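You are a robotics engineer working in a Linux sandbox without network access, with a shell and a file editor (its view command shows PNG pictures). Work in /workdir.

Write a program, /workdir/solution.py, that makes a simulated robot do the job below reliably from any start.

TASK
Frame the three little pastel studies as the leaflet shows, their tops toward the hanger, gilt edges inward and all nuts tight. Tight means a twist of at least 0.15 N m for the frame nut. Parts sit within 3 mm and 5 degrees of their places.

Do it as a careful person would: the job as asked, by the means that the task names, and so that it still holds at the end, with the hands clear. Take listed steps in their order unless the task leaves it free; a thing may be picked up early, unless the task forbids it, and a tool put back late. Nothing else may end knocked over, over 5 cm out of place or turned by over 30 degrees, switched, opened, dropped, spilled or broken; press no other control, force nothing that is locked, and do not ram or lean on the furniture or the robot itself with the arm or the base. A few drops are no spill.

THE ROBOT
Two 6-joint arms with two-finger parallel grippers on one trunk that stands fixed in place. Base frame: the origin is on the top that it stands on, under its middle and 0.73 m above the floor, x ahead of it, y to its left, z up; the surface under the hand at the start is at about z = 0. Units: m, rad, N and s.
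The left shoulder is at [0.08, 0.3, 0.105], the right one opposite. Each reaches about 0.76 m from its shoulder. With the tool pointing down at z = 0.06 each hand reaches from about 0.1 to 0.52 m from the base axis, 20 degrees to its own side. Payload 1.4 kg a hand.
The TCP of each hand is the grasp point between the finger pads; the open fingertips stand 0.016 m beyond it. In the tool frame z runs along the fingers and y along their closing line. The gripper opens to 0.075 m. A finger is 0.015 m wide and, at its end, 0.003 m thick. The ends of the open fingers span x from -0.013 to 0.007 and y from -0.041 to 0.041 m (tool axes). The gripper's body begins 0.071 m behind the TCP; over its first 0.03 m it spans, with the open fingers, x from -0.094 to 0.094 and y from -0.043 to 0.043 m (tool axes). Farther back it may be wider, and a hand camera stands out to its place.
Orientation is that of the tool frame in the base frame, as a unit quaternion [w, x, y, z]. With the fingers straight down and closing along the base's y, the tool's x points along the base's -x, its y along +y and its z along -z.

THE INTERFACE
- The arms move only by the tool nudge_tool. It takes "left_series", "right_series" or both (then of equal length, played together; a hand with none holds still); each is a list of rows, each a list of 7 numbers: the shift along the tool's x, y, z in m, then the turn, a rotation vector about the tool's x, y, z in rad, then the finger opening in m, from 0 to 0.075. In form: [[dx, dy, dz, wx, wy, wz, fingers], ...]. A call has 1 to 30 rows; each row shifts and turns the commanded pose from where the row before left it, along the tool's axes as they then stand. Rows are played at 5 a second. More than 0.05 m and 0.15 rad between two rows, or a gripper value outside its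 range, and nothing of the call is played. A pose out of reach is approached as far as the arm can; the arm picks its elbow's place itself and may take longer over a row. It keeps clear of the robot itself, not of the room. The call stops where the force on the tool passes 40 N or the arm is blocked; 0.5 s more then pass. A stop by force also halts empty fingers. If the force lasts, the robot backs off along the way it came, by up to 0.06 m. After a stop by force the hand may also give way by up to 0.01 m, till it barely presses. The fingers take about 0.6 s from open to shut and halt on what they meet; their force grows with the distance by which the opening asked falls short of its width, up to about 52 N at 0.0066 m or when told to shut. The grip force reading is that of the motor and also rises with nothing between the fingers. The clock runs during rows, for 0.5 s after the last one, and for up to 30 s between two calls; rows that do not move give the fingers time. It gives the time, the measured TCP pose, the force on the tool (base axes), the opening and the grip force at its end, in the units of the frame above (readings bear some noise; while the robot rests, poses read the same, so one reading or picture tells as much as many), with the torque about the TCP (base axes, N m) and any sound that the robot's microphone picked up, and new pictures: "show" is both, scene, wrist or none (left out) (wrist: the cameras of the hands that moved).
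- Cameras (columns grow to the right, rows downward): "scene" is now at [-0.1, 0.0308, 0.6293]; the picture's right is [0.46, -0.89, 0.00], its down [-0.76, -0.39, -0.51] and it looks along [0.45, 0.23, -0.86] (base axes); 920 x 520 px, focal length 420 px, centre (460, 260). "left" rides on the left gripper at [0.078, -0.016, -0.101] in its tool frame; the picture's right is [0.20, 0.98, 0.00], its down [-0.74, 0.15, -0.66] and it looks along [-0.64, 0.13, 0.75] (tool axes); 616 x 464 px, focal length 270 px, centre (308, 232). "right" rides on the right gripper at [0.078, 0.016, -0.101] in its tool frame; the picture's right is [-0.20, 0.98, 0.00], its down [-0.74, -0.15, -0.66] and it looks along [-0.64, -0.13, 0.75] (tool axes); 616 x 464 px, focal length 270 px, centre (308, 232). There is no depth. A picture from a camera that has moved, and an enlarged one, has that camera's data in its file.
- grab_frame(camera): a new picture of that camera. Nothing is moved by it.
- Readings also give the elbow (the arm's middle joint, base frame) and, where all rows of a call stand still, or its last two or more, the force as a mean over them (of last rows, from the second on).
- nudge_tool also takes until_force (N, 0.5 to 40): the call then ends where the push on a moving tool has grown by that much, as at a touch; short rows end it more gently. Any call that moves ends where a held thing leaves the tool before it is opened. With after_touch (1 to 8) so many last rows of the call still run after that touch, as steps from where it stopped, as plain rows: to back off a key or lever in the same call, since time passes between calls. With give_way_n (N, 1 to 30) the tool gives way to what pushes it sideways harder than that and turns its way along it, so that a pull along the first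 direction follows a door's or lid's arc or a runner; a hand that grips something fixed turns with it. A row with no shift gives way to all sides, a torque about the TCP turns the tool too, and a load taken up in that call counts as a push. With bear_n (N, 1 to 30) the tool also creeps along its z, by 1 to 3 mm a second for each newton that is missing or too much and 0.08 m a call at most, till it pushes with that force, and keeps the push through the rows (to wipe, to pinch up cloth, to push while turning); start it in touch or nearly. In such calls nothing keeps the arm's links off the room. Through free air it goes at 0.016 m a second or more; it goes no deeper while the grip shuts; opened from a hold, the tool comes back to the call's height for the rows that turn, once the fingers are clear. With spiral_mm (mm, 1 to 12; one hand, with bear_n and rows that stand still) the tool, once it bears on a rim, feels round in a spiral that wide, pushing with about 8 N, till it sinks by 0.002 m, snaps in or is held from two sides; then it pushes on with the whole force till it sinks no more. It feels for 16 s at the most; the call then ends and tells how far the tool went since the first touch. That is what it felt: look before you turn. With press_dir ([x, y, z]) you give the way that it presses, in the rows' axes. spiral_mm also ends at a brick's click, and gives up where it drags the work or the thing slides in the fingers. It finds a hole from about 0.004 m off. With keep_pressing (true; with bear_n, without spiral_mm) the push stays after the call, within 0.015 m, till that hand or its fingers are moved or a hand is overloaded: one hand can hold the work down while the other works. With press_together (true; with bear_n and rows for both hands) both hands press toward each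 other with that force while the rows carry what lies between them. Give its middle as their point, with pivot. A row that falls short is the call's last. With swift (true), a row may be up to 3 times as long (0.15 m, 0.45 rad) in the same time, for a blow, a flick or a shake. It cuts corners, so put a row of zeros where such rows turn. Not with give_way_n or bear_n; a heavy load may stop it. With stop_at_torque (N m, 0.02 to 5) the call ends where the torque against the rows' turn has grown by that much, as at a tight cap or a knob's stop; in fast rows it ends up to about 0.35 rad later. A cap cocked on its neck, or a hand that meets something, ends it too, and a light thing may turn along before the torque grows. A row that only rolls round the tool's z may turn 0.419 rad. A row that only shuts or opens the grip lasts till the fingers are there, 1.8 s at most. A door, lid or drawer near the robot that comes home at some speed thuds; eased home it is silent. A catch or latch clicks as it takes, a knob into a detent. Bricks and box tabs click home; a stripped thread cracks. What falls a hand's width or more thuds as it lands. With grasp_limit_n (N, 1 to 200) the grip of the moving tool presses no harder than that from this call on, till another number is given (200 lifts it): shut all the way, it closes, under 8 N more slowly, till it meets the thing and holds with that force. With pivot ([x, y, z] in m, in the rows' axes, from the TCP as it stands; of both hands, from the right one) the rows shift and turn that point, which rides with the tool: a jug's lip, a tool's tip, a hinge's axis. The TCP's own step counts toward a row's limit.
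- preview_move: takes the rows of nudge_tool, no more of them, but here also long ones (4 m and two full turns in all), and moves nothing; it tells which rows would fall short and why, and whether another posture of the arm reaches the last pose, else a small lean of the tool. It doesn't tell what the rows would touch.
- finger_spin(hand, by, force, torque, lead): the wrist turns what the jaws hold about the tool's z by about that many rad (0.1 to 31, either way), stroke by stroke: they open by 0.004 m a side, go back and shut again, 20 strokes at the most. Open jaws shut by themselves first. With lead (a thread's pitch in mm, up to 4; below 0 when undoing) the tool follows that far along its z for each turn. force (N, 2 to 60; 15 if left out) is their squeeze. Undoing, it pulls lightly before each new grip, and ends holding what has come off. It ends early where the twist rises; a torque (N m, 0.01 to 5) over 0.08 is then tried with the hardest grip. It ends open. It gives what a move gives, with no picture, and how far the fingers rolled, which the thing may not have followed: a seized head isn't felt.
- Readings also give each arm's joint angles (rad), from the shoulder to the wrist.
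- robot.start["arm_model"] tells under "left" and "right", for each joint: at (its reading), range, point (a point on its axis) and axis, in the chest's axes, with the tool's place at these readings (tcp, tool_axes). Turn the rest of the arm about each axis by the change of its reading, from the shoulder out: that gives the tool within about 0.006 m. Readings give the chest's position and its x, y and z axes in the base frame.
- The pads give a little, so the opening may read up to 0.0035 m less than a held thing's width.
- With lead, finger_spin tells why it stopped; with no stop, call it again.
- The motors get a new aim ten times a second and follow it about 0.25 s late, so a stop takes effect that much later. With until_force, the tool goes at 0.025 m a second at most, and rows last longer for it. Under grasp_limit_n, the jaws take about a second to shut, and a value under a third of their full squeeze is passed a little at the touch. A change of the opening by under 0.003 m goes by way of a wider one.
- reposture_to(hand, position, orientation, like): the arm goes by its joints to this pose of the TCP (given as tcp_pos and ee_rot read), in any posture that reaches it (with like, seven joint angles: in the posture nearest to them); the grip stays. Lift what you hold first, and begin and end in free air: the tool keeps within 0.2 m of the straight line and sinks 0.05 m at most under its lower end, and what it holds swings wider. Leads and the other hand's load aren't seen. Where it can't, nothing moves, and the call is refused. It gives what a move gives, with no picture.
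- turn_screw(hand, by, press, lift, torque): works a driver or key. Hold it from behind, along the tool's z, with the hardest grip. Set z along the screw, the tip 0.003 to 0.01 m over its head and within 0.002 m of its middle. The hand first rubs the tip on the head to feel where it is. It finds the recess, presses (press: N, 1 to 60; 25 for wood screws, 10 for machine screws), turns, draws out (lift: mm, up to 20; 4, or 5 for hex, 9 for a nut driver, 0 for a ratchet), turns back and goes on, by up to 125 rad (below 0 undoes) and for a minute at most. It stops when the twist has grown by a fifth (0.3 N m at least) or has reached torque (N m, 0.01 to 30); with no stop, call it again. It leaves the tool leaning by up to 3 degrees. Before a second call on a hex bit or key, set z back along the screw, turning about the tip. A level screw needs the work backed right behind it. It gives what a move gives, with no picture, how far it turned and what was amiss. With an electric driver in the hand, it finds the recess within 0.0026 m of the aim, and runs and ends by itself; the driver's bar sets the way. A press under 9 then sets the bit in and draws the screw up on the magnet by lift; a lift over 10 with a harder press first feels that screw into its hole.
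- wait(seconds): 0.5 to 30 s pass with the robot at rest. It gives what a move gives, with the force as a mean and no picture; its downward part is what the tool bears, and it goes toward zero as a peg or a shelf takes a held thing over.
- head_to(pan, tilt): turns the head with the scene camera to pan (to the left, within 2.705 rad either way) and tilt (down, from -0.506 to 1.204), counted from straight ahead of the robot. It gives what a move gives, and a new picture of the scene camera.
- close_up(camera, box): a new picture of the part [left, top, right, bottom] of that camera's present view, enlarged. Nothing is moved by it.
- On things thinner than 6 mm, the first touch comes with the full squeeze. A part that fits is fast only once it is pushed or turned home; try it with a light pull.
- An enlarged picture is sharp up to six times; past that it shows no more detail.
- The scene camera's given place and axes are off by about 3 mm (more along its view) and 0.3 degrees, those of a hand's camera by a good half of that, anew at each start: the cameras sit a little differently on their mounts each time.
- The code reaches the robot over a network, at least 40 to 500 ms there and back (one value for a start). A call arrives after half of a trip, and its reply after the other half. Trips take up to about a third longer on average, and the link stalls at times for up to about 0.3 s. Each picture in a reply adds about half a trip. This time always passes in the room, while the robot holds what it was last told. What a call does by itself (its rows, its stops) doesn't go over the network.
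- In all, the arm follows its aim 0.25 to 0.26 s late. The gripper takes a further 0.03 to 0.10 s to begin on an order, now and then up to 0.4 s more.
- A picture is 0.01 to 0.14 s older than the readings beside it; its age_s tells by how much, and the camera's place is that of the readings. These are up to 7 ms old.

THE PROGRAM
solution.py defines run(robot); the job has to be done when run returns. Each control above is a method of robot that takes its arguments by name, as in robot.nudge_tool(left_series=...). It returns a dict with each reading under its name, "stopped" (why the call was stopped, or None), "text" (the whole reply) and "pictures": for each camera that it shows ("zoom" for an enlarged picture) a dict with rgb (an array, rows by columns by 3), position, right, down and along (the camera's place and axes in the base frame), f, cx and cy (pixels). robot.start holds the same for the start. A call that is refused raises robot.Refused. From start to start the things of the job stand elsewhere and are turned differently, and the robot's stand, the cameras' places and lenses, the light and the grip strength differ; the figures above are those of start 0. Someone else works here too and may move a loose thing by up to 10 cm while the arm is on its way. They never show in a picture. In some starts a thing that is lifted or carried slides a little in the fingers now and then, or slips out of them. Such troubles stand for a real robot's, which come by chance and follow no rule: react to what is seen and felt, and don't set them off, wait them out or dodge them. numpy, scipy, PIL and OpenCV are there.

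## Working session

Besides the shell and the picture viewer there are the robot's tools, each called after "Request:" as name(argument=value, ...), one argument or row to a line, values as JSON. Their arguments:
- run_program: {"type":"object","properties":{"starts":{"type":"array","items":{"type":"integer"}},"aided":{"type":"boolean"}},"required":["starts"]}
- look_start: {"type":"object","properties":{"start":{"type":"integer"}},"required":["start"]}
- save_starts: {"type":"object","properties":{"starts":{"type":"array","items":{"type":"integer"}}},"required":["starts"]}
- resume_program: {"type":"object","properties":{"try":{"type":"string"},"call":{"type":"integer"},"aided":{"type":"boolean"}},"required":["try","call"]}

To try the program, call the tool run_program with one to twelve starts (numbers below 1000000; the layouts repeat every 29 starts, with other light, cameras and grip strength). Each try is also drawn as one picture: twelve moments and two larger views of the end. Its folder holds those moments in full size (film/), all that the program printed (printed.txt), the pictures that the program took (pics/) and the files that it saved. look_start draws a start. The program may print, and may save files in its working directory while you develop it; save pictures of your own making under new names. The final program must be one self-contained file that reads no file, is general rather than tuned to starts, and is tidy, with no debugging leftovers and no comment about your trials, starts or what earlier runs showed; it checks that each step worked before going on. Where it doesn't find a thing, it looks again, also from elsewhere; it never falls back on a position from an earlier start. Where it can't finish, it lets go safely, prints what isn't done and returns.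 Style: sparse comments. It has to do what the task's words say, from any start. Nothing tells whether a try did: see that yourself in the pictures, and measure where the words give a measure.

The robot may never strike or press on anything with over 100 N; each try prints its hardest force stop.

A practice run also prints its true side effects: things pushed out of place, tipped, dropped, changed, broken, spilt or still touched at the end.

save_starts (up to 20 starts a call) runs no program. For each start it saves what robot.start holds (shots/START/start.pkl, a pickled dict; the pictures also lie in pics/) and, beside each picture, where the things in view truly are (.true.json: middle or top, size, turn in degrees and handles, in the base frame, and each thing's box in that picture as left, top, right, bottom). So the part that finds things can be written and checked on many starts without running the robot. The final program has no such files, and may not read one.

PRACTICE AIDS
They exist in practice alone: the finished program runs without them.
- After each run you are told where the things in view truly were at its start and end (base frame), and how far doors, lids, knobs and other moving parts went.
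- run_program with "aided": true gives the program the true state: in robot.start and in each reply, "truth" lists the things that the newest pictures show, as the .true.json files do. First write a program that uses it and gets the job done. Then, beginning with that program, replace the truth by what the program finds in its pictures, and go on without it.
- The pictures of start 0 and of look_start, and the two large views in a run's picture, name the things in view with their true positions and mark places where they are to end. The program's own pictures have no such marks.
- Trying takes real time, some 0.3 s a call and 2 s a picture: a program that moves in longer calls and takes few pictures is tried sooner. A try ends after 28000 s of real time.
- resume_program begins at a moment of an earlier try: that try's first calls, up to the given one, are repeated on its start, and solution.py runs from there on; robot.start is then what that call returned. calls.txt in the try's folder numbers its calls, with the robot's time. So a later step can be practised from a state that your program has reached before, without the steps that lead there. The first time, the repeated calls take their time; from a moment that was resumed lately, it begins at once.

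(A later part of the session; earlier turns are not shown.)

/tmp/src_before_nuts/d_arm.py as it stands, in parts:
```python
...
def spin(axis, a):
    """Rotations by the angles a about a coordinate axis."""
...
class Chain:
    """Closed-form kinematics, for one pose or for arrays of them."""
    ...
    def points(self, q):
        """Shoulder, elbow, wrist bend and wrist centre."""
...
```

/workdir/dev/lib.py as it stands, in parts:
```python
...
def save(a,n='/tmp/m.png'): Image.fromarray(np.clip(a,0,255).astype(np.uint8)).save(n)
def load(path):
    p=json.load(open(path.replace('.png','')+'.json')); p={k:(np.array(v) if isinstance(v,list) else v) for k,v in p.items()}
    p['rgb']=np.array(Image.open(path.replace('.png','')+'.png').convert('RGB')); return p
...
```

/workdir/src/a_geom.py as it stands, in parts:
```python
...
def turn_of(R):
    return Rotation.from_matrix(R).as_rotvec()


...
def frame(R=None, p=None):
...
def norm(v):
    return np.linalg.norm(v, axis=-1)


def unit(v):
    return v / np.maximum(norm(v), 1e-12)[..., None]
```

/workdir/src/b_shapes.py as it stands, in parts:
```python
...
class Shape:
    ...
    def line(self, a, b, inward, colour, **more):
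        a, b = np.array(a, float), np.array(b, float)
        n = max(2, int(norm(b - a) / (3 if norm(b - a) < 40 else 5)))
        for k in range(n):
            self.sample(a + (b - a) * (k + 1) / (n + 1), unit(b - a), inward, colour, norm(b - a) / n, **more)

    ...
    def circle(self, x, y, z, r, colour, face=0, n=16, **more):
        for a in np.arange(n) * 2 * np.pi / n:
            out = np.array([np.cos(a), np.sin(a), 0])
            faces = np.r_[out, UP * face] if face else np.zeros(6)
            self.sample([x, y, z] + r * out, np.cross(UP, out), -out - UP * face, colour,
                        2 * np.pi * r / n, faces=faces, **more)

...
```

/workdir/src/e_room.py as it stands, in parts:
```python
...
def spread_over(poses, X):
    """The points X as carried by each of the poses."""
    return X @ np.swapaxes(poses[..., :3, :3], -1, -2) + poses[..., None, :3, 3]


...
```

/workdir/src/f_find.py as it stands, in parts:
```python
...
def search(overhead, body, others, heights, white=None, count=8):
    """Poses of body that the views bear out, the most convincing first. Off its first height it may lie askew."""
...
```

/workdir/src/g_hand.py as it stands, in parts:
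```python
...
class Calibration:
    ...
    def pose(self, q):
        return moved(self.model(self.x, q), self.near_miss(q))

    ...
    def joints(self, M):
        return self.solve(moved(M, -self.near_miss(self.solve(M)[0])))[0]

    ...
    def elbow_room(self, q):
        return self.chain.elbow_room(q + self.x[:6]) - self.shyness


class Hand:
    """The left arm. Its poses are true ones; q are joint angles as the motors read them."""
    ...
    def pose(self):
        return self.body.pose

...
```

Request:
run_program(
  starts=[0,6],
  aided=true,
)

```text
start 0: the program ran to its end; ended at 272 s after 700 calls; force stops 0; side effects: none; picture: runs/047_start0/film.png
truly, at the start (base frame, m): frame back middle [0.501, 0.146, 0.039], turned -179.0 degrees; little hill study middle [0.386, 0.298, 0.017], turned -179.0 degrees; little birch study middle [0.542, 0.3, 0.017], turned -179.0 degrees; little pear study middle [0.464, 0.299, 0.017], turned -179.0 degrees; long spacer middle [0.729, 0.319, 0.018], turned -179.0 degrees; short spacer middle [0.21, 0.074, 0.018], turned -89.0 degrees; long moulding middle [0.322, 0.14, 0.016], turned -89.0 degrees; short moulding middle [0.208, 0.244, 0.016], turned -89.0 degrees; long spacer middle [0.73, 0.271, 0.018], turned -179.0 degrees; short spacer middle [0.155, 0.073, 0.018], turned -89.0 degrees; long moulding middle [0.266, 0.14, 0.016], turned -89.0 degrees; short moulding middle [0.153, 0.243, 0.016], turned -89.0 degrees; glazing sheet middle [0.753, 0.046, 0.036], turned -89.0 degrees; frame nut middle [0.746, 0.221, 0.016], turned -179.0 degrees; frame nut middle [0.686, 0.22, 0.016], turned -179.0 degrees; frame nut middle [0.319, 0.315, 0.016], turned -179.0 degrees
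truly, at the end (base frame, m): frame back middle [0.501, 0.146, 0.039], turned -179.0 degrees; little hill study middle [0.386, 0.298, 0.017], turned -179.0 degrees; little birch study middle [0.542, 0.3, 0.017], turned -179.0 degrees; little pear study middle [0.464, 0.299, 0.017], turned -179.0 degrees; long spacer middle [0.729, 0.319, 0.018], turned -179.0 degrees; short spacer middle [0.21, 0.074, 0.018], turned -89.0 degrees; long moulding middle [0.322, 0.14, 0.016], turned -89.0 degrees; short moulding middle [0.208, 0.244, 0.016], turned -89.0 degrees; long spacer middle [0.73, 0.271, 0.018], turned -179.0 degrees; short spacer middle [0.155, 0.073, 0.018], turned -89.0 degrees; long moulding middle [0.266, 0.14, 0.016], turned -89.0 degrees; short moulding middle [0.153, 0.243, 0.016], turned -89.0 degrees; glazing sheet middle [0.753, 0.046, 0.036], turned -89.0 degrees; frame nut middle [0.746, 0.221, 0.016], turned -179.0 degrees; frame nut middle [0.686, 0.22, 0.016], turned -179.0 degrees; frame nut middle [0.319, 0.315, 0.016], turned -179.0 degrees
[ 98.  -5. 136.  71. 120.  36.] 0.025811521736832765 left hand would fall short: row 1 (row 1: the arm would meet the robot's body; short by 0.119 m and 0.489 rad; another posture of the arm reaches the last pose)
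[ 26.  -1. 126.  76.  91.   8.] 0.034175239750746864 every row is in reach
[ 96. -19. 137.  82. 116. -32.] 0.013751707960900167 left hand would fall short: row 1 (row 1: the arm would meet the robot's body; short by 0.015 m and 0.122 rad; no clear posture reaches the last pose from here; it does with the tool turned by [0.14, 0.175, 0.14] rad about the base axes)
[ 72. -10. 138.  76.  87. -55.] 0.012516833240574218 left hand would fall short: row 1 (row 1: the arm would meet the robot's body; short by 0.034 m and 0.262 rad; no clear posture reaches the last pose from here)
[ 21. -17. 138.  85.  93.  91.] 0.011507869772475587 left hand would fall short: row 1 (row 1: the arm would meet the robot's body; short by 0.027 m and 0.122 rad; no clear posture reaches the last pose from here)
[103.  -3. 139.  73. 118.  -6.] -0.01812992626680377 left hand would fall short: row 1 (row 1: the arm would meet the robot's body; short by 0.052 m and 0.367 rad; no clear posture reaches the last pose from here)
[ 80. -12. 146.  63. 115.  28.] -0.003632911250601431 left hand would fall short: row 1 (row 1: the arm would meet the robot's body; short by 0.109 m and 0.401 rad; no clear posture reaches the last pose from here; it does with the tool turned by [0.384, 0.262, 0.262] rad about the base axes)
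370.27231335639954 [-148.  -88.    2.  -88.    2. -118.] [173. 118. 175.  88. 178. 118.]

start 6: the program ran to its end; ended at 46 s after 700 calls; force stops 0; side effects: none; picture: runs/047_start6/film.png
truly, at the start (base frame, m): frame back middle [0.519, 0.138, 0.039], turned 178.0 degrees; little hill study middle [0.412, 0.295, 0.017], turned 178.0 degrees; little birch study middle [0.568, 0.289, 0.017], turned 178.0 degrees; little pear study middle [0.49, 0.292, 0.017], turned 178.0 degrees; long spacer middle [0.755, 0.298, 0.018], turned 178.0 degrees; short spacer middle [0.224, 0.08, 0.018], turned -92.0 degrees; long moulding middle [0.339, 0.141, 0.016], turned -92.0 degrees; short moulding middle [0.231, 0.25, 0.016], turned -92.0 degrees; long spacer middle [0.753, 0.25, 0.018], turned 178.0 degrees; short spacer middle [0.169, 0.082, 0.018], turned -92.0 degrees; long moulding middle [0.283, 0.143, 0.016], turned -92.0 degrees; short moulding middle [0.176, 0.252, 0.016], turned -92.0 degrees; glazing sheet middle [0.765, 0.025, 0.036], turned -92.0 degrees; frame nut middle [0.766, 0.2, 0.016], turned 178.0 degrees; frame nut middle [0.706, 0.202, 0.016], turned 178.0 degrees; frame nut middle [0.345, 0.316, 0.016], turned 178.0 degrees
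truly, at the end (base frame, m): frame back middle [0.519, 0.138, 0.039], turned 178.0 degrees; little hill study middle [0.412, 0.295, 0.017], turned 178.0 degrees; little birch study middle [0.568, 0.289, 0.017], turned 178.0 degrees; little pear study middle [0.49, 0.292, 0.017], turned 178.0 degrees; long spacer middle [0.755, 0.298, 0.018], turned 178.0 degrees; short spacer middle [0.224, 0.08, 0.018], turned -92.0 degrees; long moulding middle [0.339, 0.141, 0.016], turned -92.0 degrees; short moulding middle [0.231, 0.25, 0.016], turned -92.0 degrees; long spacer middle [0.753, 0.25, 0.018], turned 178.0 degrees; short spacer middle [0.169, 0.082, 0.018], turned -92.0 degrees; long moulding middle [0.283, 0.143, 0.016], turned -92.0 degrees; short moulding middle [0.176, 0.252, 0.016], turned -92.0 degrees; glazing sheet middle [0.765, 0.025, 0.036], turned -92.0 degrees; frame nut middle [0.766, 0.2, 0.016], turned 178.0 degrees; frame nut middle [0.706, 0.202, 0.016], turned 178.0 degrees; frame nut middle [0.345, 0.316, 0.016], turned 178.0 degrees
[ 98.  -5. 136.  71. 120.  36.] 0.02581337751397221 left hand would fall short: row 1 (row 1: the arm would meet the robot's body; short by 0.122 m and 0.506 rad; another posture of the arm reaches the last pose)
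[ 26.  -1. 126.  76.  91.   8.] 0.03420682581327342 every row is in reach
[ 96. -19. 137.  82. 116. -32.] 0.013785387236716184 left hand would fall short: row 1 (row 1: the arm would meet the robot's body; short by 0.014 m and 0.122 rad; no clear posture reaches the last pose from here; it does with the tool turned by [0.14, 0.175, 0.14] rad about the base axes)
[ 72. -10. 138.  76.  87. -55.] 0.012515501561295633 left hand would fall short: row 1 (row 1: the arm would meet the robot's body; short by 0.034 m and 0.244 rad; no clear posture reaches the last pose from here)
[ 21. -17. 138.  85.  93.  91.] 0.011505339401974651 left hand would fall short: row 1 (row 1: the arm would meet the robot's body; short by 0.027 m and 0.122 rad; no clear posture reaches the last pose from here)
[103.  -3. 139.  73. 118.  -6.] -0.018098271698769958 left hand would fall short: row 1 (row 1: the arm would meet the robot's body; short by 0.054 m and 0.384 rad; no clear posture reaches the last pose from here)
[ 80. -12. 146.  63. 115.  28.] -0.0036350038094162263 left hand would fall short: row 1 (row 1: the arm would meet the robot's body; short by 0.11 m and 0.419 rad; no clear posture reaches the last pose from here; it does with the tool turned by [0.384, 0.262, 0.262] rad about the base axes)
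189.4003884792328 [-148.  -88.    2.  -88.    2. -118.] [173. 118. 175.  88. 178. 118.]
```

```bash
cd /workdir/dev; cat > t_ko.py <<'E'
from lib import *
from scipy.optimize import minimize
st=pickle.load(open('/workdir/shots/0/start.pkl','rb')); ch=Chain(st)
D=pickle.load(open('/workdir/runs/047_start0/prev.pkl','rb')); D6=pickle.load(open('/workdir/runs/047_start6/prev.pkl','rb'))
lab=lambda t:1 if 'every row' in t else 0 if 'no clear posture' in t else 2
y=np.array([lab(t) for q,t in D]); y6=np.array([lab(t) for q,t in D6]); Q=np.array([q for q,t in D])
print(np.bincount(y),(y!=y6).sum(), set(t.split('row 1: ')[1].split(';')[0] for q,t in D if 'row 1: ' in t))
Q,y=Q[y<2],y[y<2]
M=ch.pose(Q); P=ch.points(Q); sh,el=P[0],P[1]
def room(p,K):
    B=p[:4*K].reshape(K,4)*MM; X=spread_over(M,B[:,:3]); ax=unit(el-sh)[:,None]
    fw=np.cross(np.cross(ax[:,0],UP),ax[:,0]); 
    Y=X-sh[:,None]; t=np.clip((Y*ax).sum(-1,keepdims=True),p[-3]*MM,ch.upper)
    d=norm(Y-t*ax)-B[:,3]-p[-2]*t[...,0]/10
    base=norm(X-ch.foot*[1,1,0]-np.clip(X[...,2:],0,0.06)*UP)-B[:,3]-p[-1]*MM
    return np.minimum(d,base).min(-1) 
rng=np.random.default_rng(0)
print('old',((ch.elbow_room(Q)>0.004)!=y).mean())
for K in (2,3,4):
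    best=None
    for it in range(10):
        p=np.r_[np.array([[61,-25,-128,72],[-28,-6,-69,88],[50,0,-70,80],[0,0,-130,70]])[:K].ravel()+rng.normal(0,20,4*K),0,0,-20]
        for w in (0.006,0.002,0.001):
            r=minimize(lambda p:np.logaddexp(0,-(2*y-1)*room(p,K)/w).mean()*w*1000+1e-5*(p[-3]**2+p[-1]**2*.1),p,method='L-BFGS-B'); p=r.x
        if best is None or r.fun<best.fun: best=r
    p=best.x; d=room(p,K); print(K,'%.3f'%best.fun,((d>0)!=y).sum(),'of',len(y),'worst coll %.1f worst free %.1f'%(d[y==0].max()*1e3,d[y==1].min()*1e3)); print(p[:-3].reshape(K,4).round(),p[-3:].round(2))
E
python3 t_ko.py; grep -n "^PALM\|^LENS\|^STRUT\|^WRIST" -A1 ../src/b_shapes.py
```

```text
[434 256  10] 6 {"the arm would meet the robot's body", 'joint 6 at its end (1 is at the shoulder)'}
old 0.2811594202898551
2 0.519 64 of 690 worst coll 28.0 worst free -11.1
[[  75.  -22. -114.   74.]
 [ -33.   -5.  -81.  131.]] [21.29 -1.02 11.86]
3 0.495 58 of 690 worst coll 25.7 worst free -14.6
[[  78.  -20. -116.   72.]
 [ -34.   -4.  -74.  127.]
 [  75.  -33.  -83.   52.]] [16.68 -0.97 16.55]
4 0.500 63 of 690 worst coll 27.0 worst free -12.1
[[ -21.  -19.  -73.  115.]
 [  -4.    7.  -58.   13.]
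 [  77.  -21. -115.   73.]
 [ -35.   -1.  -78.  128.]] [19.9  -1.08 -0.04]
202:PALM = block((-84, -4), both(45), (-92, -66))
203:LENS = Solid([np.array([0.085, -0.0175, -0.109]) + 0.016 * (a * np.array([0.2, 0.98, 0])
204-              + b * np.array([-0.74, 0.15, -0.66]) + 0.6 * c * np.array([-0.64, 0.13, 0.75]))
--
206:STRUT = Solid([[x * MM, (y + dy) * MM, (z + dz) * MM] for x, y, z in ((-20, 0, -135), (82, -17, -120))
207-               for dy in both(7) for dz in both(7)])
--
210:WRIST = post(-44, 0, 36, (-200, -92))
211-
```

```bash
cd /workdir; cat > solution.py <<'E'
import sys; sys.path.insert(0,'/workdir/dev')
from dbg import *
def run(robot):
    h=Hand(robot); ch=h.chain; rng=np.random.default_rng(int(robot.start['left_tcp_pos'][0]*1e4)+int(robot.start['left_tcp_pos'][2]*1e5)); out=[]
    t0=time.time()
    def row(A,B):
        M=inv(A)@B; return np.r_[M[:3,3],turn_of(M[:3,:3]),0.05].round(4).tolist()
    n=0
    while time.time()-t0<170:
        az=rng.uniform(-75,0)*DEG; z=rng.choice([rng.uniform(0.015,0.07),rng.uniform(0.02,0.17)])
        R=spin(2,az)@spin(1,rng.uniform(-25,35)*DEG)@spin(0,rng.uniform(-40,40)*DEG)@spin(2,rng.uniform(-130,130)*DEG)@DOWN
        rs=np.arange(0.26,0.05,-0.004)
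        Ms=np.array([frame(R,np.r_[ch.foot[:2]+r*np.array([np.cos(az),np.sin(az)]),z]) for r in rs])
        q,st=ch.joints(Ms); ok=(ch.room(q)>2*DEG)
        er=ch.elbow_room(q); k0=int(np.argmax(er<0.055)); 
        if k0==0 or not ok[:k0+14].all() or len(Ms)<k0+14: continue
        k1=k0+int(np.argmin(np.r_[ok[k0:k0+24],False]))
        path=[h.command,Ms[0]]+list(Ms[k0:k1])
        rep=robot.preview_move(left_series=[row(a,b) for a,b in zip(path,path[1:])]); n+=1
        out.append((q[k0:k1],rep['text']))
        if n<4: print(rep['text'][:600])
    pickle.dump(out,open('prev.pkl','wb')); print(n)
E
```

```text
(no output)
```

Request:
run_program(
  starts=[0,6,17],
  aided=true,
)

```text
start 0: the program ran to its end; ended at 91 s after 230 calls; force stops 0; side effects: none; picture: runs/048_start0/film.png
truly, at the start (base frame, m): frame back middle [0.501, 0.146, 0.039], turned -179.0 degrees; little hill study middle [0.386, 0.298, 0.017], turned -179.0 degrees; little birch study middle [0.542, 0.3, 0.017], turned -179.0 degrees; little pear study middle [0.464, 0.299, 0.017], turned -179.0 degrees; long spacer middle [0.729, 0.319, 0.018], turned -179.0 degrees; short spacer middle [0.21, 0.074, 0.018], turned -89.0 degrees; long moulding middle [0.322, 0.14, 0.016], turned -89.0 degrees; short moulding middle [0.208, 0.244, 0.016], turned -89.0 degrees; long spacer middle [0.73, 0.271, 0.018], turned -179.0 degrees; short spacer middle [0.155, 0.073, 0.018], turned -89.0 degrees; long moulding middle [0.266, 0.14, 0.016], turned -89.0 degrees; short moulding middle [0.153, 0.243, 0.016], turned -89.0 degrees; glazing sheet middle [0.753, 0.046, 0.036], turned -89.0 degrees; frame nut middle [0.746, 0.221, 0.016], turned -179.0 degrees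; frame nut middle [0.686, 0.22, 0.016], turned -179.0 degrees; frame nut middle [0.319, 0.315, 0.016], turned -179.0 degrees
truly, at the end (base frame, m): frame back middle [0.501, 0.146, 0.039], turned -179.0 degrees; little hill study middle [0.386, 0.298, 0.017], turned -179.0 degrees; little birch study middle [0.542, 0.3, 0.017], turned -179.0 degrees; little pear study middle [0.464, 0.299, 0.017], turned -179.0 degrees; long spacer middle [0.729, 0.319, 0.018], turned -179.0 degrees; short spacer middle [0.21, 0.074, 0.018], turned -89.0 degrees; long moulding middle [0.322, 0.14, 0.016], turned -89.0 degrees; short moulding middle [0.208, 0.244, 0.016], turned -89.0 degrees; long spacer middle [0.73, 0.271, 0.018], turned -179.0 degrees; short spacer middle [0.155, 0.073, 0.018], turned -89.0 degrees; long moulding middle [0.266, 0.14, 0.016], turned -89.0 degrees; short moulding middle [0.153, 0.243, 0.016], turned -89.0 degrees; glazing sheet middle [0.753, 0.046, 0.036], turned -89.0 degrees; frame nut middle [0.746, 0.221, 0.016], turned -179.0 degrees; frame nut middle [0.686, 0.22, 0.016], turned -179.0 degrees; frame nut middle [0.319, 0.315, 0.016], turned -179.0 degrees
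every row is in reach
left hand would fall short: row 13, 14, 15, 16, 17, 18, 19, 20, 21, 22, 23, 24, 25 (row 13: the arm would meet the robot's body; short by 0.004 m and 0.0 rad; no clear posture reaches the last pose from here)
left hand would fall short: row 2, 3, 4, 5, 6, 7, 8, 9, 10, 11, 12, 13, 14, 15, 16, 17, 18, 19, 20, 21, 22, 23, 24, 25 (row 2: the arm would meet the robot's body; short by 0.064 m and 0.0 rad; another posture of the arm reaches the last pose)
230

start 6: the program ran to its end; ended at 24 s after 344 calls; force stops 0; side effects: none; picture: runs/048_start6/film.png
truly, at the start (base frame, m): frame back middle [0.519, 0.138, 0.039], turned 178.0 degrees; little hill study middle [0.412, 0.295, 0.017], turned 178.0 degrees; little birch study middle [0.568, 0.289, 0.017], turned 178.0 degrees; little pear study middle [0.49, 0.292, 0.017], turned 178.0 degrees; long spacer middle [0.755, 0.298, 0.018], turned 178.0 degrees; short spacer middle [0.224, 0.08, 0.018], turned -92.0 degrees; long moulding middle [0.339, 0.141, 0.016], turned -92.0 degrees; short moulding middle [0.231, 0.25, 0.016], turned -92.0 degrees; long spacer middle [0.753, 0.25, 0.018], turned 178.0 degrees; short spacer middle [0.169, 0.082, 0.018], turned -92.0 degrees; long moulding middle [0.283, 0.143, 0.016], turned -92.0 degrees; short moulding middle [0.176, 0.252, 0.016], turned -92.0 degrees; glazing sheet middle [0.765, 0.025, 0.036], turned -92.0 degrees; frame nut middle [0.766, 0.2, 0.016], turned 178.0 degrees; frame nut middle [0.706, 0.202, 0.016], turned 178.0 degrees; frame nut middle [0.345, 0.316, 0.016], turned 178.0 degrees
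truly, at the end (base frame, m): frame back middle [0.519, 0.138, 0.039], turned 178.0 degrees; little hill study middle [0.412, 0.295, 0.017], turned 178.0 degrees; little birch study middle [0.568, 0.289, 0.017], turned 178.0 degrees; little pear study middle [0.49, 0.292, 0.017], turned 178.0 degrees; long spacer middle [0.755, 0.298, 0.018], turned 178.0 degrees; short spacer middle [0.224, 0.08, 0.018], turned -92.0 degrees; long moulding middle [0.339, 0.141, 0.016], turned -92.0 degrees; short moulding middle [0.231, 0.25, 0.016], turned -92.0 degrees; long spacer middle [0.753, 0.25, 0.018], turned 178.0 degrees; short spacer middle [0.169, 0.082, 0.018], turned -92.0 degrees; long moulding middle [0.283, 0.143, 0.016], turned -92.0 degrees; short moulding middle [0.176, 0.252, 0.016], turned -92.0 degrees; glazing sheet middle [0.765, 0.025, 0.036], turned -92.0 degrees; frame nut middle [0.766, 0.2, 0.016], turned 178.0 degrees; frame nut middle [0.706, 0.202, 0.016], turned 178.0 degrees; frame nut middle [0.345, 0.316, 0.016], turned 178.0 degrees
left hand would fall short: row 23, 24, 25 (row 23: the arm would meet the robot's body; short by 0.007 m and 0.0 rad; no clear posture reaches the last pose from here)
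left hand would fall short: row 8, 9, 10, 11, 12, 13, 14, 15, 16, 17, 18 (row 8: the arm would meet the robot's body; short by 0.007 m and 0.0 rad; no clear posture reaches the last pose from here)
left hand would fall short: row 11, 12, 13, 14, 15, 16, 17, 18, 19, 20, 21, 22, 23, 24, 25 (row 11: the arm would meet the robot's body; short by 0.004 m and 0.0 rad; no clear posture reaches the last pose from here)
344

start 17: the program ran to its end; ended at 25 s after 330 calls; force stops 0; side effects: none; picture: runs/048_start17/film.png
truly, at the start (base frame, m): frame back middle [0.498, 0.145, 0.039], turned 180.0 degrees; little hill study middle [0.385, 0.299, 0.017], turned 180.0 degrees; little birch study middle [0.541, 0.298, 0.017], turned 180.0 degrees; little pear study middle [0.463, 0.298, 0.017], turned 180.0 degrees; long spacer middle [0.729, 0.314, 0.018], turned 180.0 degrees; short spacer middle [0.206, 0.077, 0.018], turned -90.0 degrees; long moulding middle [0.318, 0.142, 0.016], turned -90.0 degrees; short moulding middle [0.206, 0.247, 0.016], turned -90.0 degrees; long spacer middle [0.728, 0.266, 0.018], turned 180.0 degrees; short spacer middle [0.151, 0.077, 0.018], turned -90.0 degrees; long moulding middle [0.262, 0.142, 0.016], turned -90.0 degrees; short moulding middle [0.151, 0.247, 0.016], turned -90.0 degrees; glazing sheet middle [0.748, 0.04, 0.036], turned -90.0 degrees; frame nut middle [0.743, 0.215, 0.016], turned 180.0 degrees; frame nut middle [0.683, 0.216, 0.016], turned 180.0 degrees; frame nut middle [0.319, 0.317, 0.016], turned 180.0 degrees
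truly, at the end (base frame, m): frame back middle [0.498, 0.145, 0.039], turned 180.0 degrees; little hill study middle [0.385, 0.299, 0.017], turned 180.0 degrees; little birch study middle [0.541, 0.298, 0.017], turned 180.0 degrees; little pear study middle [0.463, 0.298, 0.017], turned 180.0 degrees; long spacer middle [0.729, 0.314, 0.018], turned 180.0 degrees; short spacer middle [0.206, 0.077, 0.018], turned -90.0 degrees; long moulding middle [0.318, 0.142, 0.016], turned -90.0 degrees; short moulding middle [0.206, 0.247, 0.016], turned -90.0 degrees; long spacer middle [0.728, 0.266, 0.018], turned 180.0 degrees; short spacer middle [0.151, 0.077, 0.018], turned -90.0 degrees; long moulding middle [0.262, 0.142, 0.016], turned -90.0 degrees; short moulding middle [0.151, 0.247, 0.016], turned -90.0 degrees; glazing sheet middle [0.748, 0.04, 0.036], turned -90.0 degrees; frame nut middle [0.743, 0.215, 0.016], turned 180.0 degrees; frame nut middle [0.683, 0.216, 0.016], turned 180.0 degrees; frame nut middle [0.319, 0.317, 0.016], turned 180.0 degrees
left hand would fall short: row 18, 19, 20, 21, 22, 23 (row 18: the arm would meet the robot's body; short by 0.004 m and 0.0 rad; no clear posture reaches the last pose from here)
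left hand would fall short: row 13, 14, 15, 16, 17, 18, 19, 20, 21, 22, 23, 24, 25 (row 13: the arm would meet the robot's body; short by 0.005 m and 0.0 rad; no clear posture reaches the last pose from here)
left hand would fall short: row 18, 19, 20, 21, 22, 23, 24, 25 (row 18: the arm would meet the robot's body; short by 0.005 m and 0.0 rad; no clear posture reaches the last pose from here; it does with the tool turned by [-0.244, 0.401, 0.227] rad about the base axes)
330
```

```bash
cd /workdir/dev; cat > t_ko.py <<'E'
from lib import *
import re
from scipy.optimize import least_squares
st=pickle.load(open('/workdir/shots/0/start.pkl','rb')); ch=Chain(st)
D=sum([pickle.load(open(f,'rb')) for f in glob.glob('/workdir/runs/048*/prev.pkl')],[])
B=[];free=[];early=[]
for q,t in D:
    m=re.search(r'\(row (\d+): ([^;]*);',t)
    if not m: free.append(q[-1]); continue
    k=int(m.group(1))-2
    if 'body' not in m.group(2) or k<0: continue
    if k==0: early.append(q[0]); continue
    B.append((q[k]+q[k-1])/2)
B,free,early=map(np.array,(B,free,early)); print(len(B),len(free),len(early))
pickle.dump((B,free,early),open('/tmp/ko.pkl','wb'))
print('old model at boundary',np.percentile(ch.elbow_room(B)*1e3,[0,5,25,50,75,95,100]).round())
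print('early',(early/DEG).round()[:12])
im=np.full((900,1500,3),255,np.uint8)
e=ch.elbow_room(B)*1e3
P=ch.pose(B); r=norm(P[:,:2,3]-ch.foot[:2])
for j in range(8):
    v=B[:,j]/DEG if j<6 else (P[:,2,3]*1e3 if j==6 else r*1e3)
    ox,oy=j%4*370+20,j//4*450+20
    for a,b in zip(v,e): cv2.circle(im,(int(ox+(a-v.min())/np.ptp(v)*330),int(oy+300-b*5)),2,(0,0,200),-1)
    cv2.line(im,(ox,oy+300),(ox+330,oy+300),(0,0,0)); cv2.putText(im,'%d: %.0f..%.0f'%(j,v.min(),v.max()),(ox,oy+420),0,0.7,(0,0,0),2)
save(im)
E
python3 t_ko.py
```

```text
801 48 37
old model at boundary [-23.  -2.   9.  17.  29.  40.  52.]
early [[ 79. -18. 144.  56.  83. -94.]
 [ 98.  -5. 148.  51. 120. -65.]
 [105.  -9. 142.  61. 121. -70.]
 [ 96.  -0. 140.  64. 122. -52.]
 [ 64.   3. 139.  68. 117. -68.]
 [ 76.   4. 131.  72.  88. -55.]
 [ 31.   3. 137.  70.  69.  35.]
 [ 91.  18. 121.  65. 114.   1.]
 [100.  -4. 142.  44. 121. -49.]
 [ 94.  26. 115.  78. 118.  13.]
 [ 79.   2. 136.  67. 103. -59.]
 [ 76.   5. 128.  75.  90. -52.]]
```

View /tmp/m.png

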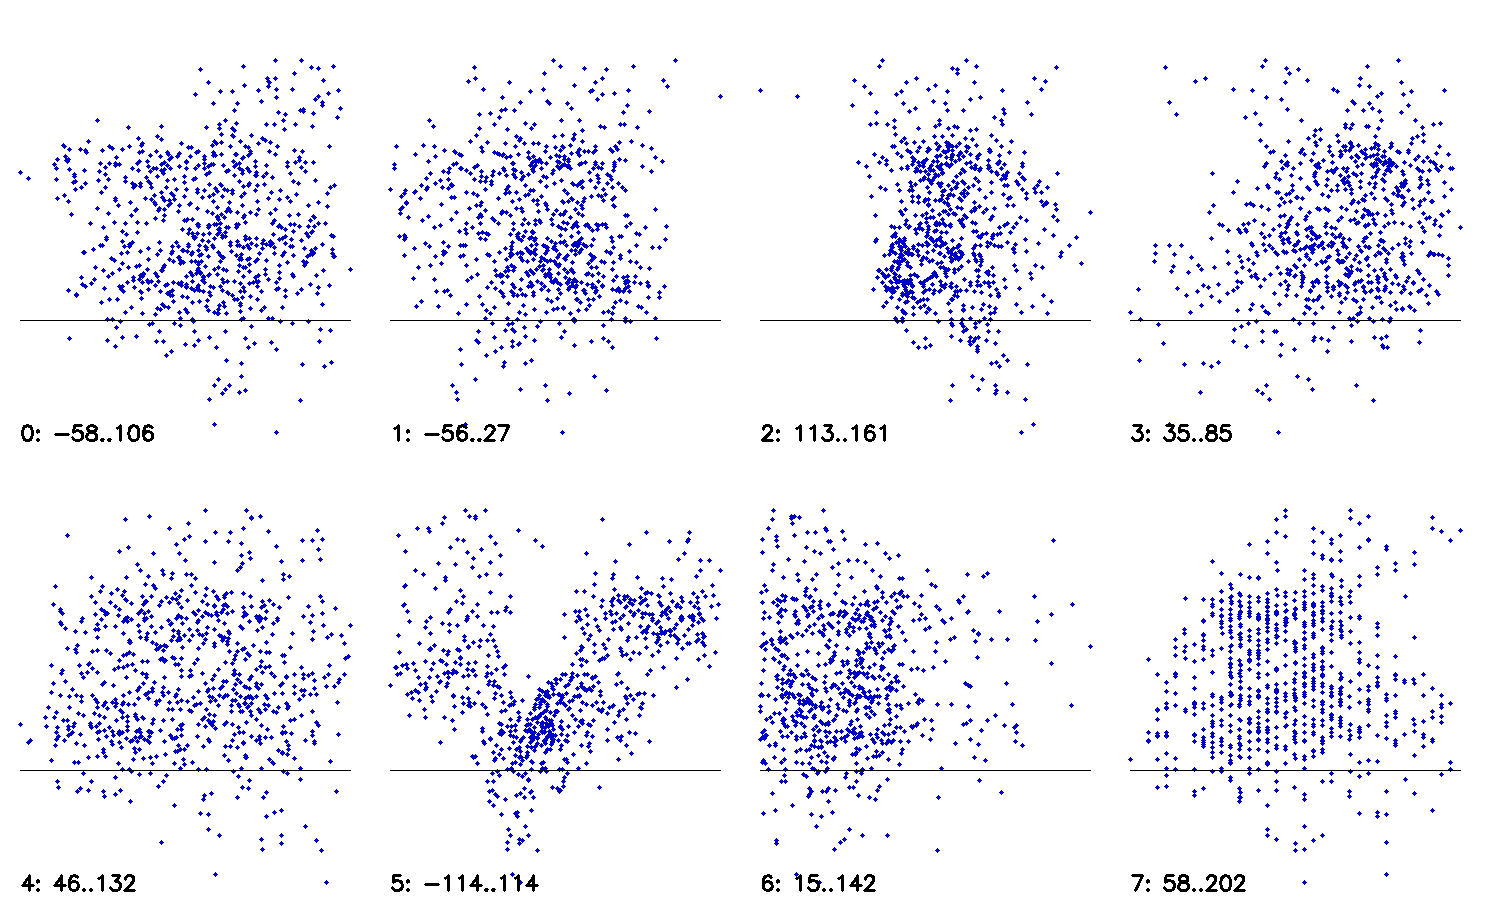

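```bash
cd /workdir/dev; cat > t_ko2.py <<'E'
from lib import *
from scipy.optimize import least_squares
st=pickle.load(open('/workdir/shots/0/start.pkl','rb')); ch=Chain(st)
B,free,early=pickle.load(open('/tmp/ko.pkl','rb'))
Q=np.vstack([B,free,early]); kind=np.r_[np.zeros(len(B)),np.ones(len(free)),-np.ones(len(early))]
M=ch.pose(Q); P=ch.points(Q)
R0=spin(2,-Q[:,0]); R1=R0@spin(1,Q[:,1])
def parts(p,K,S):
    H=p[:4*K].reshape(K,4)*MM; X=spread_over(M,H[:,:3]); u=p[4*K:]*MM
    Y=(X-P[0][:,None])@R1   # upper-arm axes, z along it
    ds=[]
    a=u[:6]; ds.append(norm(Y-np.stack([a[0]+0*Y[...,0],a[1]+0*Y[...,0],np.clip(Y[...,2],a[2],0.3)],-1))-0.04)
    ds.append(np.hypot(X[...,0]-a[3],X[...,1])-a[4])
    for k in range(S):
        c=u[6+4*k:10+4*k]; ds.append(norm(((X-P[0][:,None])@R0 if k%2==0 else Y)-c[:3])-c[3])
    return np.stack(ds,-1)-H[:,3:4]
def res(p,K,S,w):
    d=parts(p,K,S).reshape(len(Q),-1); m=d.min(1); d=(m-w*np.log(np.exp(-(d-m[:,None])/w).sum(1)))*1e3
    return np.where(kind==0,d,np.where(kind>0,np.minimum(d,0),np.maximum(d,0)))
rng=np.random.default_rng(0)
for K,S in ((2,0),(3,0),(3,1),(4,1),(5,2)):
    best=None
    for it in range(6):
        p=np.r_[np.array([[80,-20,-115,35],[-50,0,-80,60],[0,0,-80,50],[-40,0,-170,50],[40,0,-70,40]])[:K].ravel()+rng.normal(0,15,4*K),0,0,0,0,120,0,np.array([[0,0,-30,50],[0,0,0,50]])[:S].ravel()+rng.normal(0,15,4*S)]
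        for w in (0.006,0.002,0.0003):
            r=least_squares(lambda v:np.r_[res(v,K,S,w),(v-p)*0.01],p,loss='soft_l1',f_scale=2,max_nfev=40); p=r.x
        if best is None or r.cost<best.cost: best=r
    p=best.x; d=res(p,K,S,1e-5); print(K,S,np.percentile(d[kind==0],[0,1,5,25,50,75,95,99,100]).round(1)); print(p[:4*K].reshape(K,4).round().tolist(),p[4*K:].round().tolist())
    a=parts(p,K,S)[kind==0]; print(np.bincount(a.reshape(len(a),-1).argmin(1),minlength=K*(S+2)).reshape(K,-1).tolist())
E
time python3 t_ko2.py
```

```text
2 0 [-21.1 -14.5  -9.9  -3.9  -0.1   3.7  14.6  18.8  28. ]
[[27.0, -12.0, -138.0, -10.0], [-40.0, -2.0, -117.0, 11.0]] [89.0, 0.0, 17.0, 176.0, 120.0, 0.0]
[[279, 0], [484, 38]]
3 0 [-26.7 -15.3  -7.9  -3.4  -0.1   3.2  12.   19.9  28.6]
[[67.0, -19.0, -114.0, 17.0], [-14.0, 40.0, -69.0, 22.0], [-18.0, -32.0, -70.0, 31.0]] [15.0, -2.0, -0.0, 310.0, 186.0, 0.0]
[[251, 15], [250, 96], [152, 37]]
3 1 [-15.3  -0.5  -0.3  -0.2  -0.    0.2   0.5   0.9   2.8]
[[8.0, 410.0, -17.0, -38.0], [-82.0, 212.0, -169.0, 177.0], [-44.0, -0.0, -166.0, 394.0]] [177.0, 434.0, -0.0, 117.0, -318.0, 0.0, 101.0, 603.0, 85.0, 209.0]
[[0, 0, 2], [0, 0, 0], [621, 3, 175]]
4 1 [-6.1 -3.4 -2.1 -0.7 -0.1  0.7  3.7  6.9  9.8]
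[[290.0, -5.0, -150.0, -5.0], [-41.0, -0.0, -240.0, 285.0], [-45.0, -0.0, -234.0, 288.0], [-43.0, -17.0, -178.0, 23.0]] [-66.0, -4.0, 300.0, 237.0, -215.0, 0.0, 182.0, 39.0, 120.0, -274.0]
[[0, 0, 0], [512, 0, 3], [273, 0, 13], [0, 0, 0]]
5 2 [-8.3 -3.6 -1.8 -0.7 -0.2  0.7  3.2  4.7  7.7]
[[11.0, 8.0, -95.0, 183.0], [-44.0, -0.0, -238.0, 273.0], [14.0, -54.0, -130.0, 195.0], [-24.0, 93.0, -141.0, 13.0], [-74.0, -44.0, -99.0, -67.0]] [-52.0, -2.0, 294.0, 72.0, -252.0, 0.0, 118.0, -18.0, -5.0, -165.0, -110.0, -46.0, 31.0, -69.0]
[[0, 0, 29, 0], [749, 0, 5, 0], [0, 0, 18, 0], [0, 0, 0, 0], [0, 0, 0, 0]]
real	0m36.738s
user	1m12.526s
sys	0m0.176s
```

```bash
cd /workdir/dev; cat > t_ko2.py <<'E'
from lib import *
import re
from scipy.optimize import least_squares
st=pickle.load(open('/workdir/shots/0/start.pkl','rb')); ch=Chain(st)
D=sum([pickle.load(open(f,'rb')) for f in glob.glob('/workdir/runs/048*/prev.pkl')],[])
A=[];Bq=[]
for q,t in D:
    m=re.search(r'\(row (\d+): ([^;]*);',t)
    if not m: continue
    k=int(m.group(1))-2
    if 'body' in m.group(2) and k>=1: A.append(q[k-1]); Bq.append(q[k])
Q=np.vstack([A,Bq]); n=len(A)
M=ch.pose(Q); P=ch.points(Q)
R0=spin(2,-Q[:,0]); R1=R0@spin(1,Q[:,1])
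def parts(p,K,S):
    H=p[:4*K].reshape(K,4)*MM; X=spread_over(M,H[:,:3]); u=p[4*K:]*MM
    Y=(X-P[0][:,None])@R1
    ds=[]
    a=u[:6]; ds.append(norm(Y-np.stack([a[0]+0*Y[...,0],a[1]+0*Y[...,0],np.clip(Y[...,2],a[2],0.3)],-1))-0.04)
    ds.append(np.hypot(X[...,0]-a[3],X[...,1]-a[5])-a[4])
    for k in range(S):
        c=u[6+4*k:10+4*k]; ds.append(norm(((X-P[0][:,None])@R0 if k%2==0 else Y)-c[:3])-c[3])
    return np.stack(ds,-1)-H[:,3:4]
def res(p,K,S,w):
    d=parts(p,K,S).reshape(len(Q),-1); m=d.min(1); d=(m-w*np.log(np.exp(-(d-m[:,None])/w).sum(1)))*1e3
    return (d[:n]+d[n:])/2/np.maximum((d[:n]-d[n:])/4,0.15)
if __name__=='__main__':
  rng=np.random.default_rng(0)
  for K,S in ((3,0),(3,1),(4,1),(5,1),(6,2)):
    best=None
    for it in range(6):
        p0=p=np.r_[np.array([[80,-20,-115,35],[-50,30,-80,50],[-50,-30,-80,50],[-40,0,-170,50],[0,0,-40,40],[30,0,-80,40]])[:K].ravel()+rng.normal(0,12,4*K),0,0,0,0,60,0,np.array([[0,0,-30,50],[0,0,0,50]])[:S].ravel()+rng.normal(0,12,4*S)]
        for w in (0.006,0.002,0.0003):
            r=least_squares(lambda v:np.r_[res(v,K,S,w),(v-p0)*0.06],p,loss='soft_l1',f_scale=2,max_nfev=40); p=r.x
        if best is None or r.cost<best.cost: best=r
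    p=best.x; d=res(p,K,S,1e-5); print(K,S,np.percentile(d,[0,1,5,25,50,75,95,99,100]).round(1)); print(p[:4*K].reshape(K,4).round().tolist(),p[4*K:].round().tolist())
    a=parts(p,K,S)[:n]; print(np.bincount(a.reshape(len(a),-1).argmin(1),minlength=K*(S+2)).reshape(K,-1).tolist())
    np.save('/tmp/ko%d%d.npy'%(K,S),p)
E
time python3 t_ko2.py
```

```text
3 0 [-22.8 -16.1 -11.8  -5.8   0.2   4.7  23.7  44.   68.2]
[[65.0, -18.0, -115.0, 17.0], [-26.0, 23.0, -69.0, 37.0], [-26.0, -12.0, -82.0, 52.0]] [19.0, -0.0, 1.0, 62.0, 59.0, -28.0]
[[310, 0], [260, 0], [227, 4]]
3 1 [-28.2 -20.6 -12.8  -6.   -0.1   4.5  20.7  38.6  78.2]
[[64.0, -19.0, -117.0, 14.0], [-25.0, 22.0, -73.0, 33.0], [-25.0, -10.0, -75.0, 48.0]] [24.0, -2.0, 3.0, 59.0, 63.0, -25.0, 50.0, 22.0, -38.0, 19.0]
[[290, 0, 0], [224, 0, 24], [182, 3, 78]]
4 1 [-25.7 -15.4 -11.9  -4.8  -0.2   4.9  23.3  39.5  60.2]
[[90.0, -18.0, -102.0, 30.0], [-23.0, 26.0, -56.0, 61.0], [-18.0, -14.0, -71.0, 78.0], [-84.0, -9.0, -215.0, 19.0]] [-21.0, 8.0, 28.0, -27.0, 5.0, 32.0, -14.0, 2.0, -5.0, 40.0]
[[180, 0, 101], [0, 0, 259], [1, 0, 253], [0, 7, 0]]
5 1 [-29.  -20.2 -13.   -5.    0.    4.3  21.1  37.8  75.7]
[[67.0, -20.0, -115.0, 18.0], [-51.0, 19.0, -71.0, 38.0], [-20.0, -12.0, -65.0, 49.0], [-34.0, -29.0, -223.0, 25.0], [-16.0, 32.0, -69.0, 28.0]] [16.0, -2.0, 1.0, -48.0, 34.0, 2.0, 13.0, 33.0, -54.0, 50.0]
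[[290, 0, 3], [35, 0, 6], [176, 0, 87], [0, 3, 0], [182, 0, 19]]
6 2 [-27.4 -20.1 -10.9  -4.1  -0.1   4.5  21.5  37.1  68.9]
[[54.0, -23.0, -140.0, -12.0], [-57.0, 6.0, -108.0, 19.0], [-19.0, -16.0, -63.0, 39.0], [-59.0, 13.0, -234.0, 20.0], [-22.0, 28.0, -64.0, 27.0], [69.0, -20.0, -114.0, 9.0]] [19.0, -3.0, -10.0, -1.0, 3.0, 27.0, 14.0, 31.0, -55.0, 55.0, 14.0, -3.0, 32.0, 53.0]
[[0, 0, 0, 0], [1, 0, 0, 0], [123, 0, 81, 39], [0, 6, 0, 0], [182, 0, 35, 48], [103, 0, 5, 178]]
real	1m34.262s
user	2m59.768s
sys	0m7.053s
```

```bash
cd /workdir/dev; cat > t_ko3.py <<'E'
from t_ko2 import *
p=np.load('/tmp/ko51.npy'); e=res(p,5,1,1e-5); B=Q[:n]; P=M[:n]; r=norm(P[:,:2,3]-ch.foot[:2])
im=np.full((900,1500,3),255,np.uint8)
az=np.arctan2(*(P[:,:2,3]-ch.foot[:2]).T[::-1])/DEG
for j,v in enumerate([B[:,0]/DEG,az,B[:,1]/DEG,B[:,2]/DEG,B[:,3]/DEG,B[:,4]/DEG,B[:,5]/DEG,P[:,2,3]*1e3]):
    ox,oy=j%4*370+20,j//4*450+20
    for a,b in zip(v,e): cv2.circle(im,(int(ox+(a-v.min())/np.ptp(v)*330),int(oy+280-b*4)),2,(0,0,200),-1)
    cv2.line(im,(ox,oy+280),(ox+330,oy+280),(0,0,0)); cv2.putText(im,'%d: %.0f..%.0f'%(j,v.min(),v.max()),(ox,oy+420),0,0.7,(0,0,0),2)
save(im)
E
python3 t_ko3.py
```

```text
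(no output)
```

View /tmp/m.png

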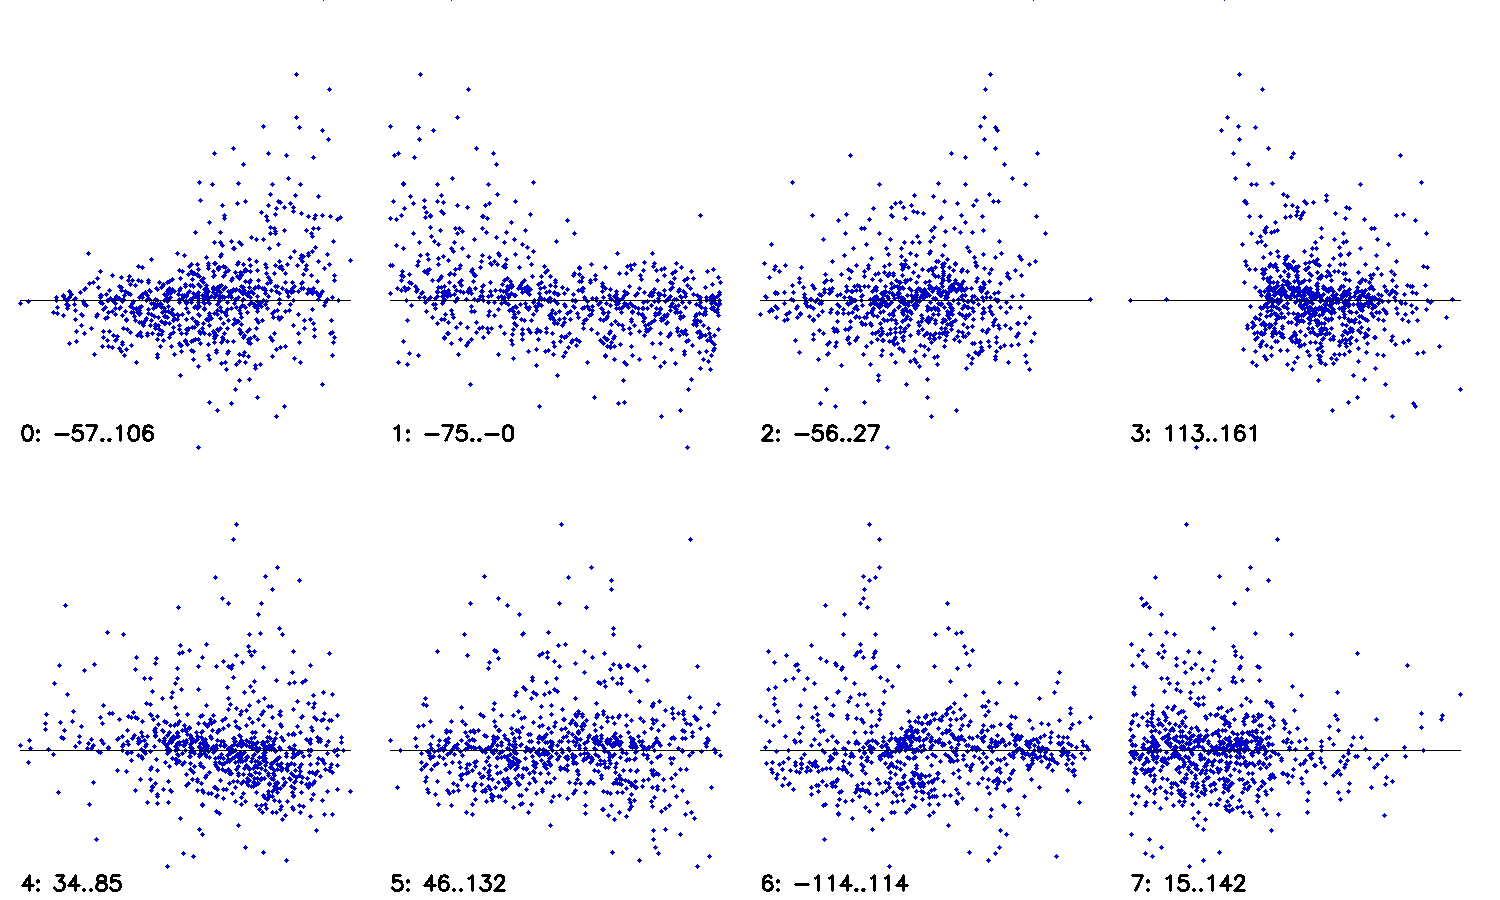

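```bash
cd /workdir/dev; cat > t_ko4.py <<'E'
from t_ko2 import *
def box(Y,lo,hi):
    d=np.maximum(lo-Y,Y-hi); return norm(np.maximum(d,0))+np.minimum(d.max(-1),0)
def parts(p,K,S):
    H=p[:4*K].reshape(K,4)*MM; X=spread_over(M,H[:,:3]); u=p[4*K:]*MM
    Y=(X-P[0][:,None])@R1; W=X-ch.foot*[1,1,0]
    ds=[norm(Y-np.stack([u[0]+0*Y[...,0],0*Y[...,0],np.clip(Y[...,2],u[1],0.3)],-1))-0.04]
    ds.append(box(W,np.array([-0.1,-u[3],-0.1]),np.array([u[2],u[3],u[4]])))
    if S>0: ds.append(box(W@R0,np.array([-0.1,-u[6],-0.1]),np.array([u[5],u[6],u[7]])))
    if S>1: ds.append(box(W,np.array([-0.1,-u[9],-0.1]),np.array([u[8],u[9],u[10]])))
    return np.stack(ds,-1)-H[:,3:4]
def res(p,K,S,w):
    d=parts(p,K,S).reshape(len(Q),-1); m=d.min(1); d=(m-w*np.log(np.exp(-(d-m[:,None])/w).sum(1)))*1e3
    return (d[:n]+d[n:])/2/np.maximum((d[:n]-d[n:])/4,0.15)
if __name__=='__main__':
  rng=np.random.default_rng(0)
  for K,S in eval(sys.argv[1]) if (sys:=__import__('sys')) else 0:
    best=None
    for it in range(6):
        p0=p=np.r_[np.array([[80,-20,-115,30],[-50,30,-80,35],[-50,-30,-80,35],[0,30,0,20],[0,-30,0,20],[-40,0,-170,50],[30,0,-80,30]])[:K].ravel()+rng.normal(0,8,4*K),np.array([10,0,40,100,50,50,40,120,40,40,70])+rng.normal(0,12,11)]
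        for w in (0.006,0.002,0.0003):
            r=least_squares(lambda v:np.r_[res(v,K,S,w),(v-p0)*0.06],p,loss='soft_l1',f_scale=2,max_nfev=30); p=r.x
        if best is None or r.cost<best.cost: best=r
    p=best.x; d=res(p,K,S,1e-5); print(K,S,np.percentile(d,[0,1,5,25,50,75,95,99,100]).round(1)); print(p[:4*K].reshape(K,4).round().tolist(),p[4*K:].round().tolist())
    a=parts(p,K,S)[:n]; print(np.bincount(a.reshape(len(a),-1).argmin(1),minlength=K*(S+2)).reshape(K,-1).tolist())
    np.save('/tmp/kb%d%d.npy'%(K,S),p)
E
export OMP_NUM_THREADS=1 OPENBLAS_NUM_THREADS=1; python3 t_ko4.py "[(3,0),(5,0),(5,1)]" > /tmp/o1 & python3 t_ko4.py "[(7,2)]" > /tmp/o2; wait; cat /tmp/o1 /tmp/o2
```

```text
3 0 [-23.6 -18.8 -11.1  -5.3   0.1   3.8  14.1  29.1  74.8]
[[95.0, -21.0, -103.0, 45.0], [-17.0, 35.0, -29.0, 67.0], [-17.0, -28.0, -33.0, 75.0]] [-41.0, -14.0, 4.0, 70.0, 36.0, 46.0, 45.0, 133.0, 38.0, 56.0, 62.0]
[[277, 2], [240, 25], [130, 127]]
5 0 [-46.2 -16.4 -10.7  -3.8   0.1   3.3  10.1  24.9  75.6]
[[85.0, -19.0, -106.0, 33.0], [-12.0, 46.0, -52.0, 40.0], [-24.0, -25.0, -57.0, 63.0], [-8.0, 37.0, 3.0, 35.0], [-2.0, -37.0, -0.0, 32.0]] [-18.0, -6.0, 20.0, 82.0, 49.0, 66.0, 52.0, 118.0, 34.0, 28.0, 62.0]
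[[272, 1], [182, 5], [103, 68], [35, 40], [22, 73]]
5 1 [-36.9 -17.7 -10.2  -3.9   0.1   3.1   9.7  24.9  74.2]
[[88.0, -20.0, -105.0, 28.0], [-14.0, 44.0, -52.0, 40.0], [-23.0, -25.0, -56.0, 60.0], [-9.0, 34.0, -5.0, 35.0], [-1.0, -37.0, 2.0, 28.0]] [-15.0, -7.0, 22.0, 84.0, 50.0, 20.0, 48.0, 107.0, 41.0, 30.0, 64.0]
[[254, 1, 15], [180, 4, 0], [102, 70, 0], [43, 31, 7], [21, 71, 2]]
7 2 [-27.1 -18.3 -10.2  -3.5   0.1   3.    9.2  23.4  74.5]
[[39.0, -14.0, -116.0, -13.0], [-15.0, 43.0, -59.0, 31.0], [-24.0, -24.0, -60.0, 50.0], [-11.0, 35.0, -3.0, 25.0], [-2.0, -38.0, -4.0, 18.0], [-31.0, -13.0, -162.0, 47.0], [81.0, -19.0, -108.0, 22.0]] [-2.0, -6.0, 14.0, 101.0, 60.0, 25.0, 50.0, 115.0, 34.0, 83.0, 59.0]
[[0, 0, 0, 0], [188, 0, 0, 3], [103, 29, 0, 41], [35, 1, 2, 38], [21, 30, 0, 38], [1, 0, 0, 0], [257, 1, 13, 0]]
```

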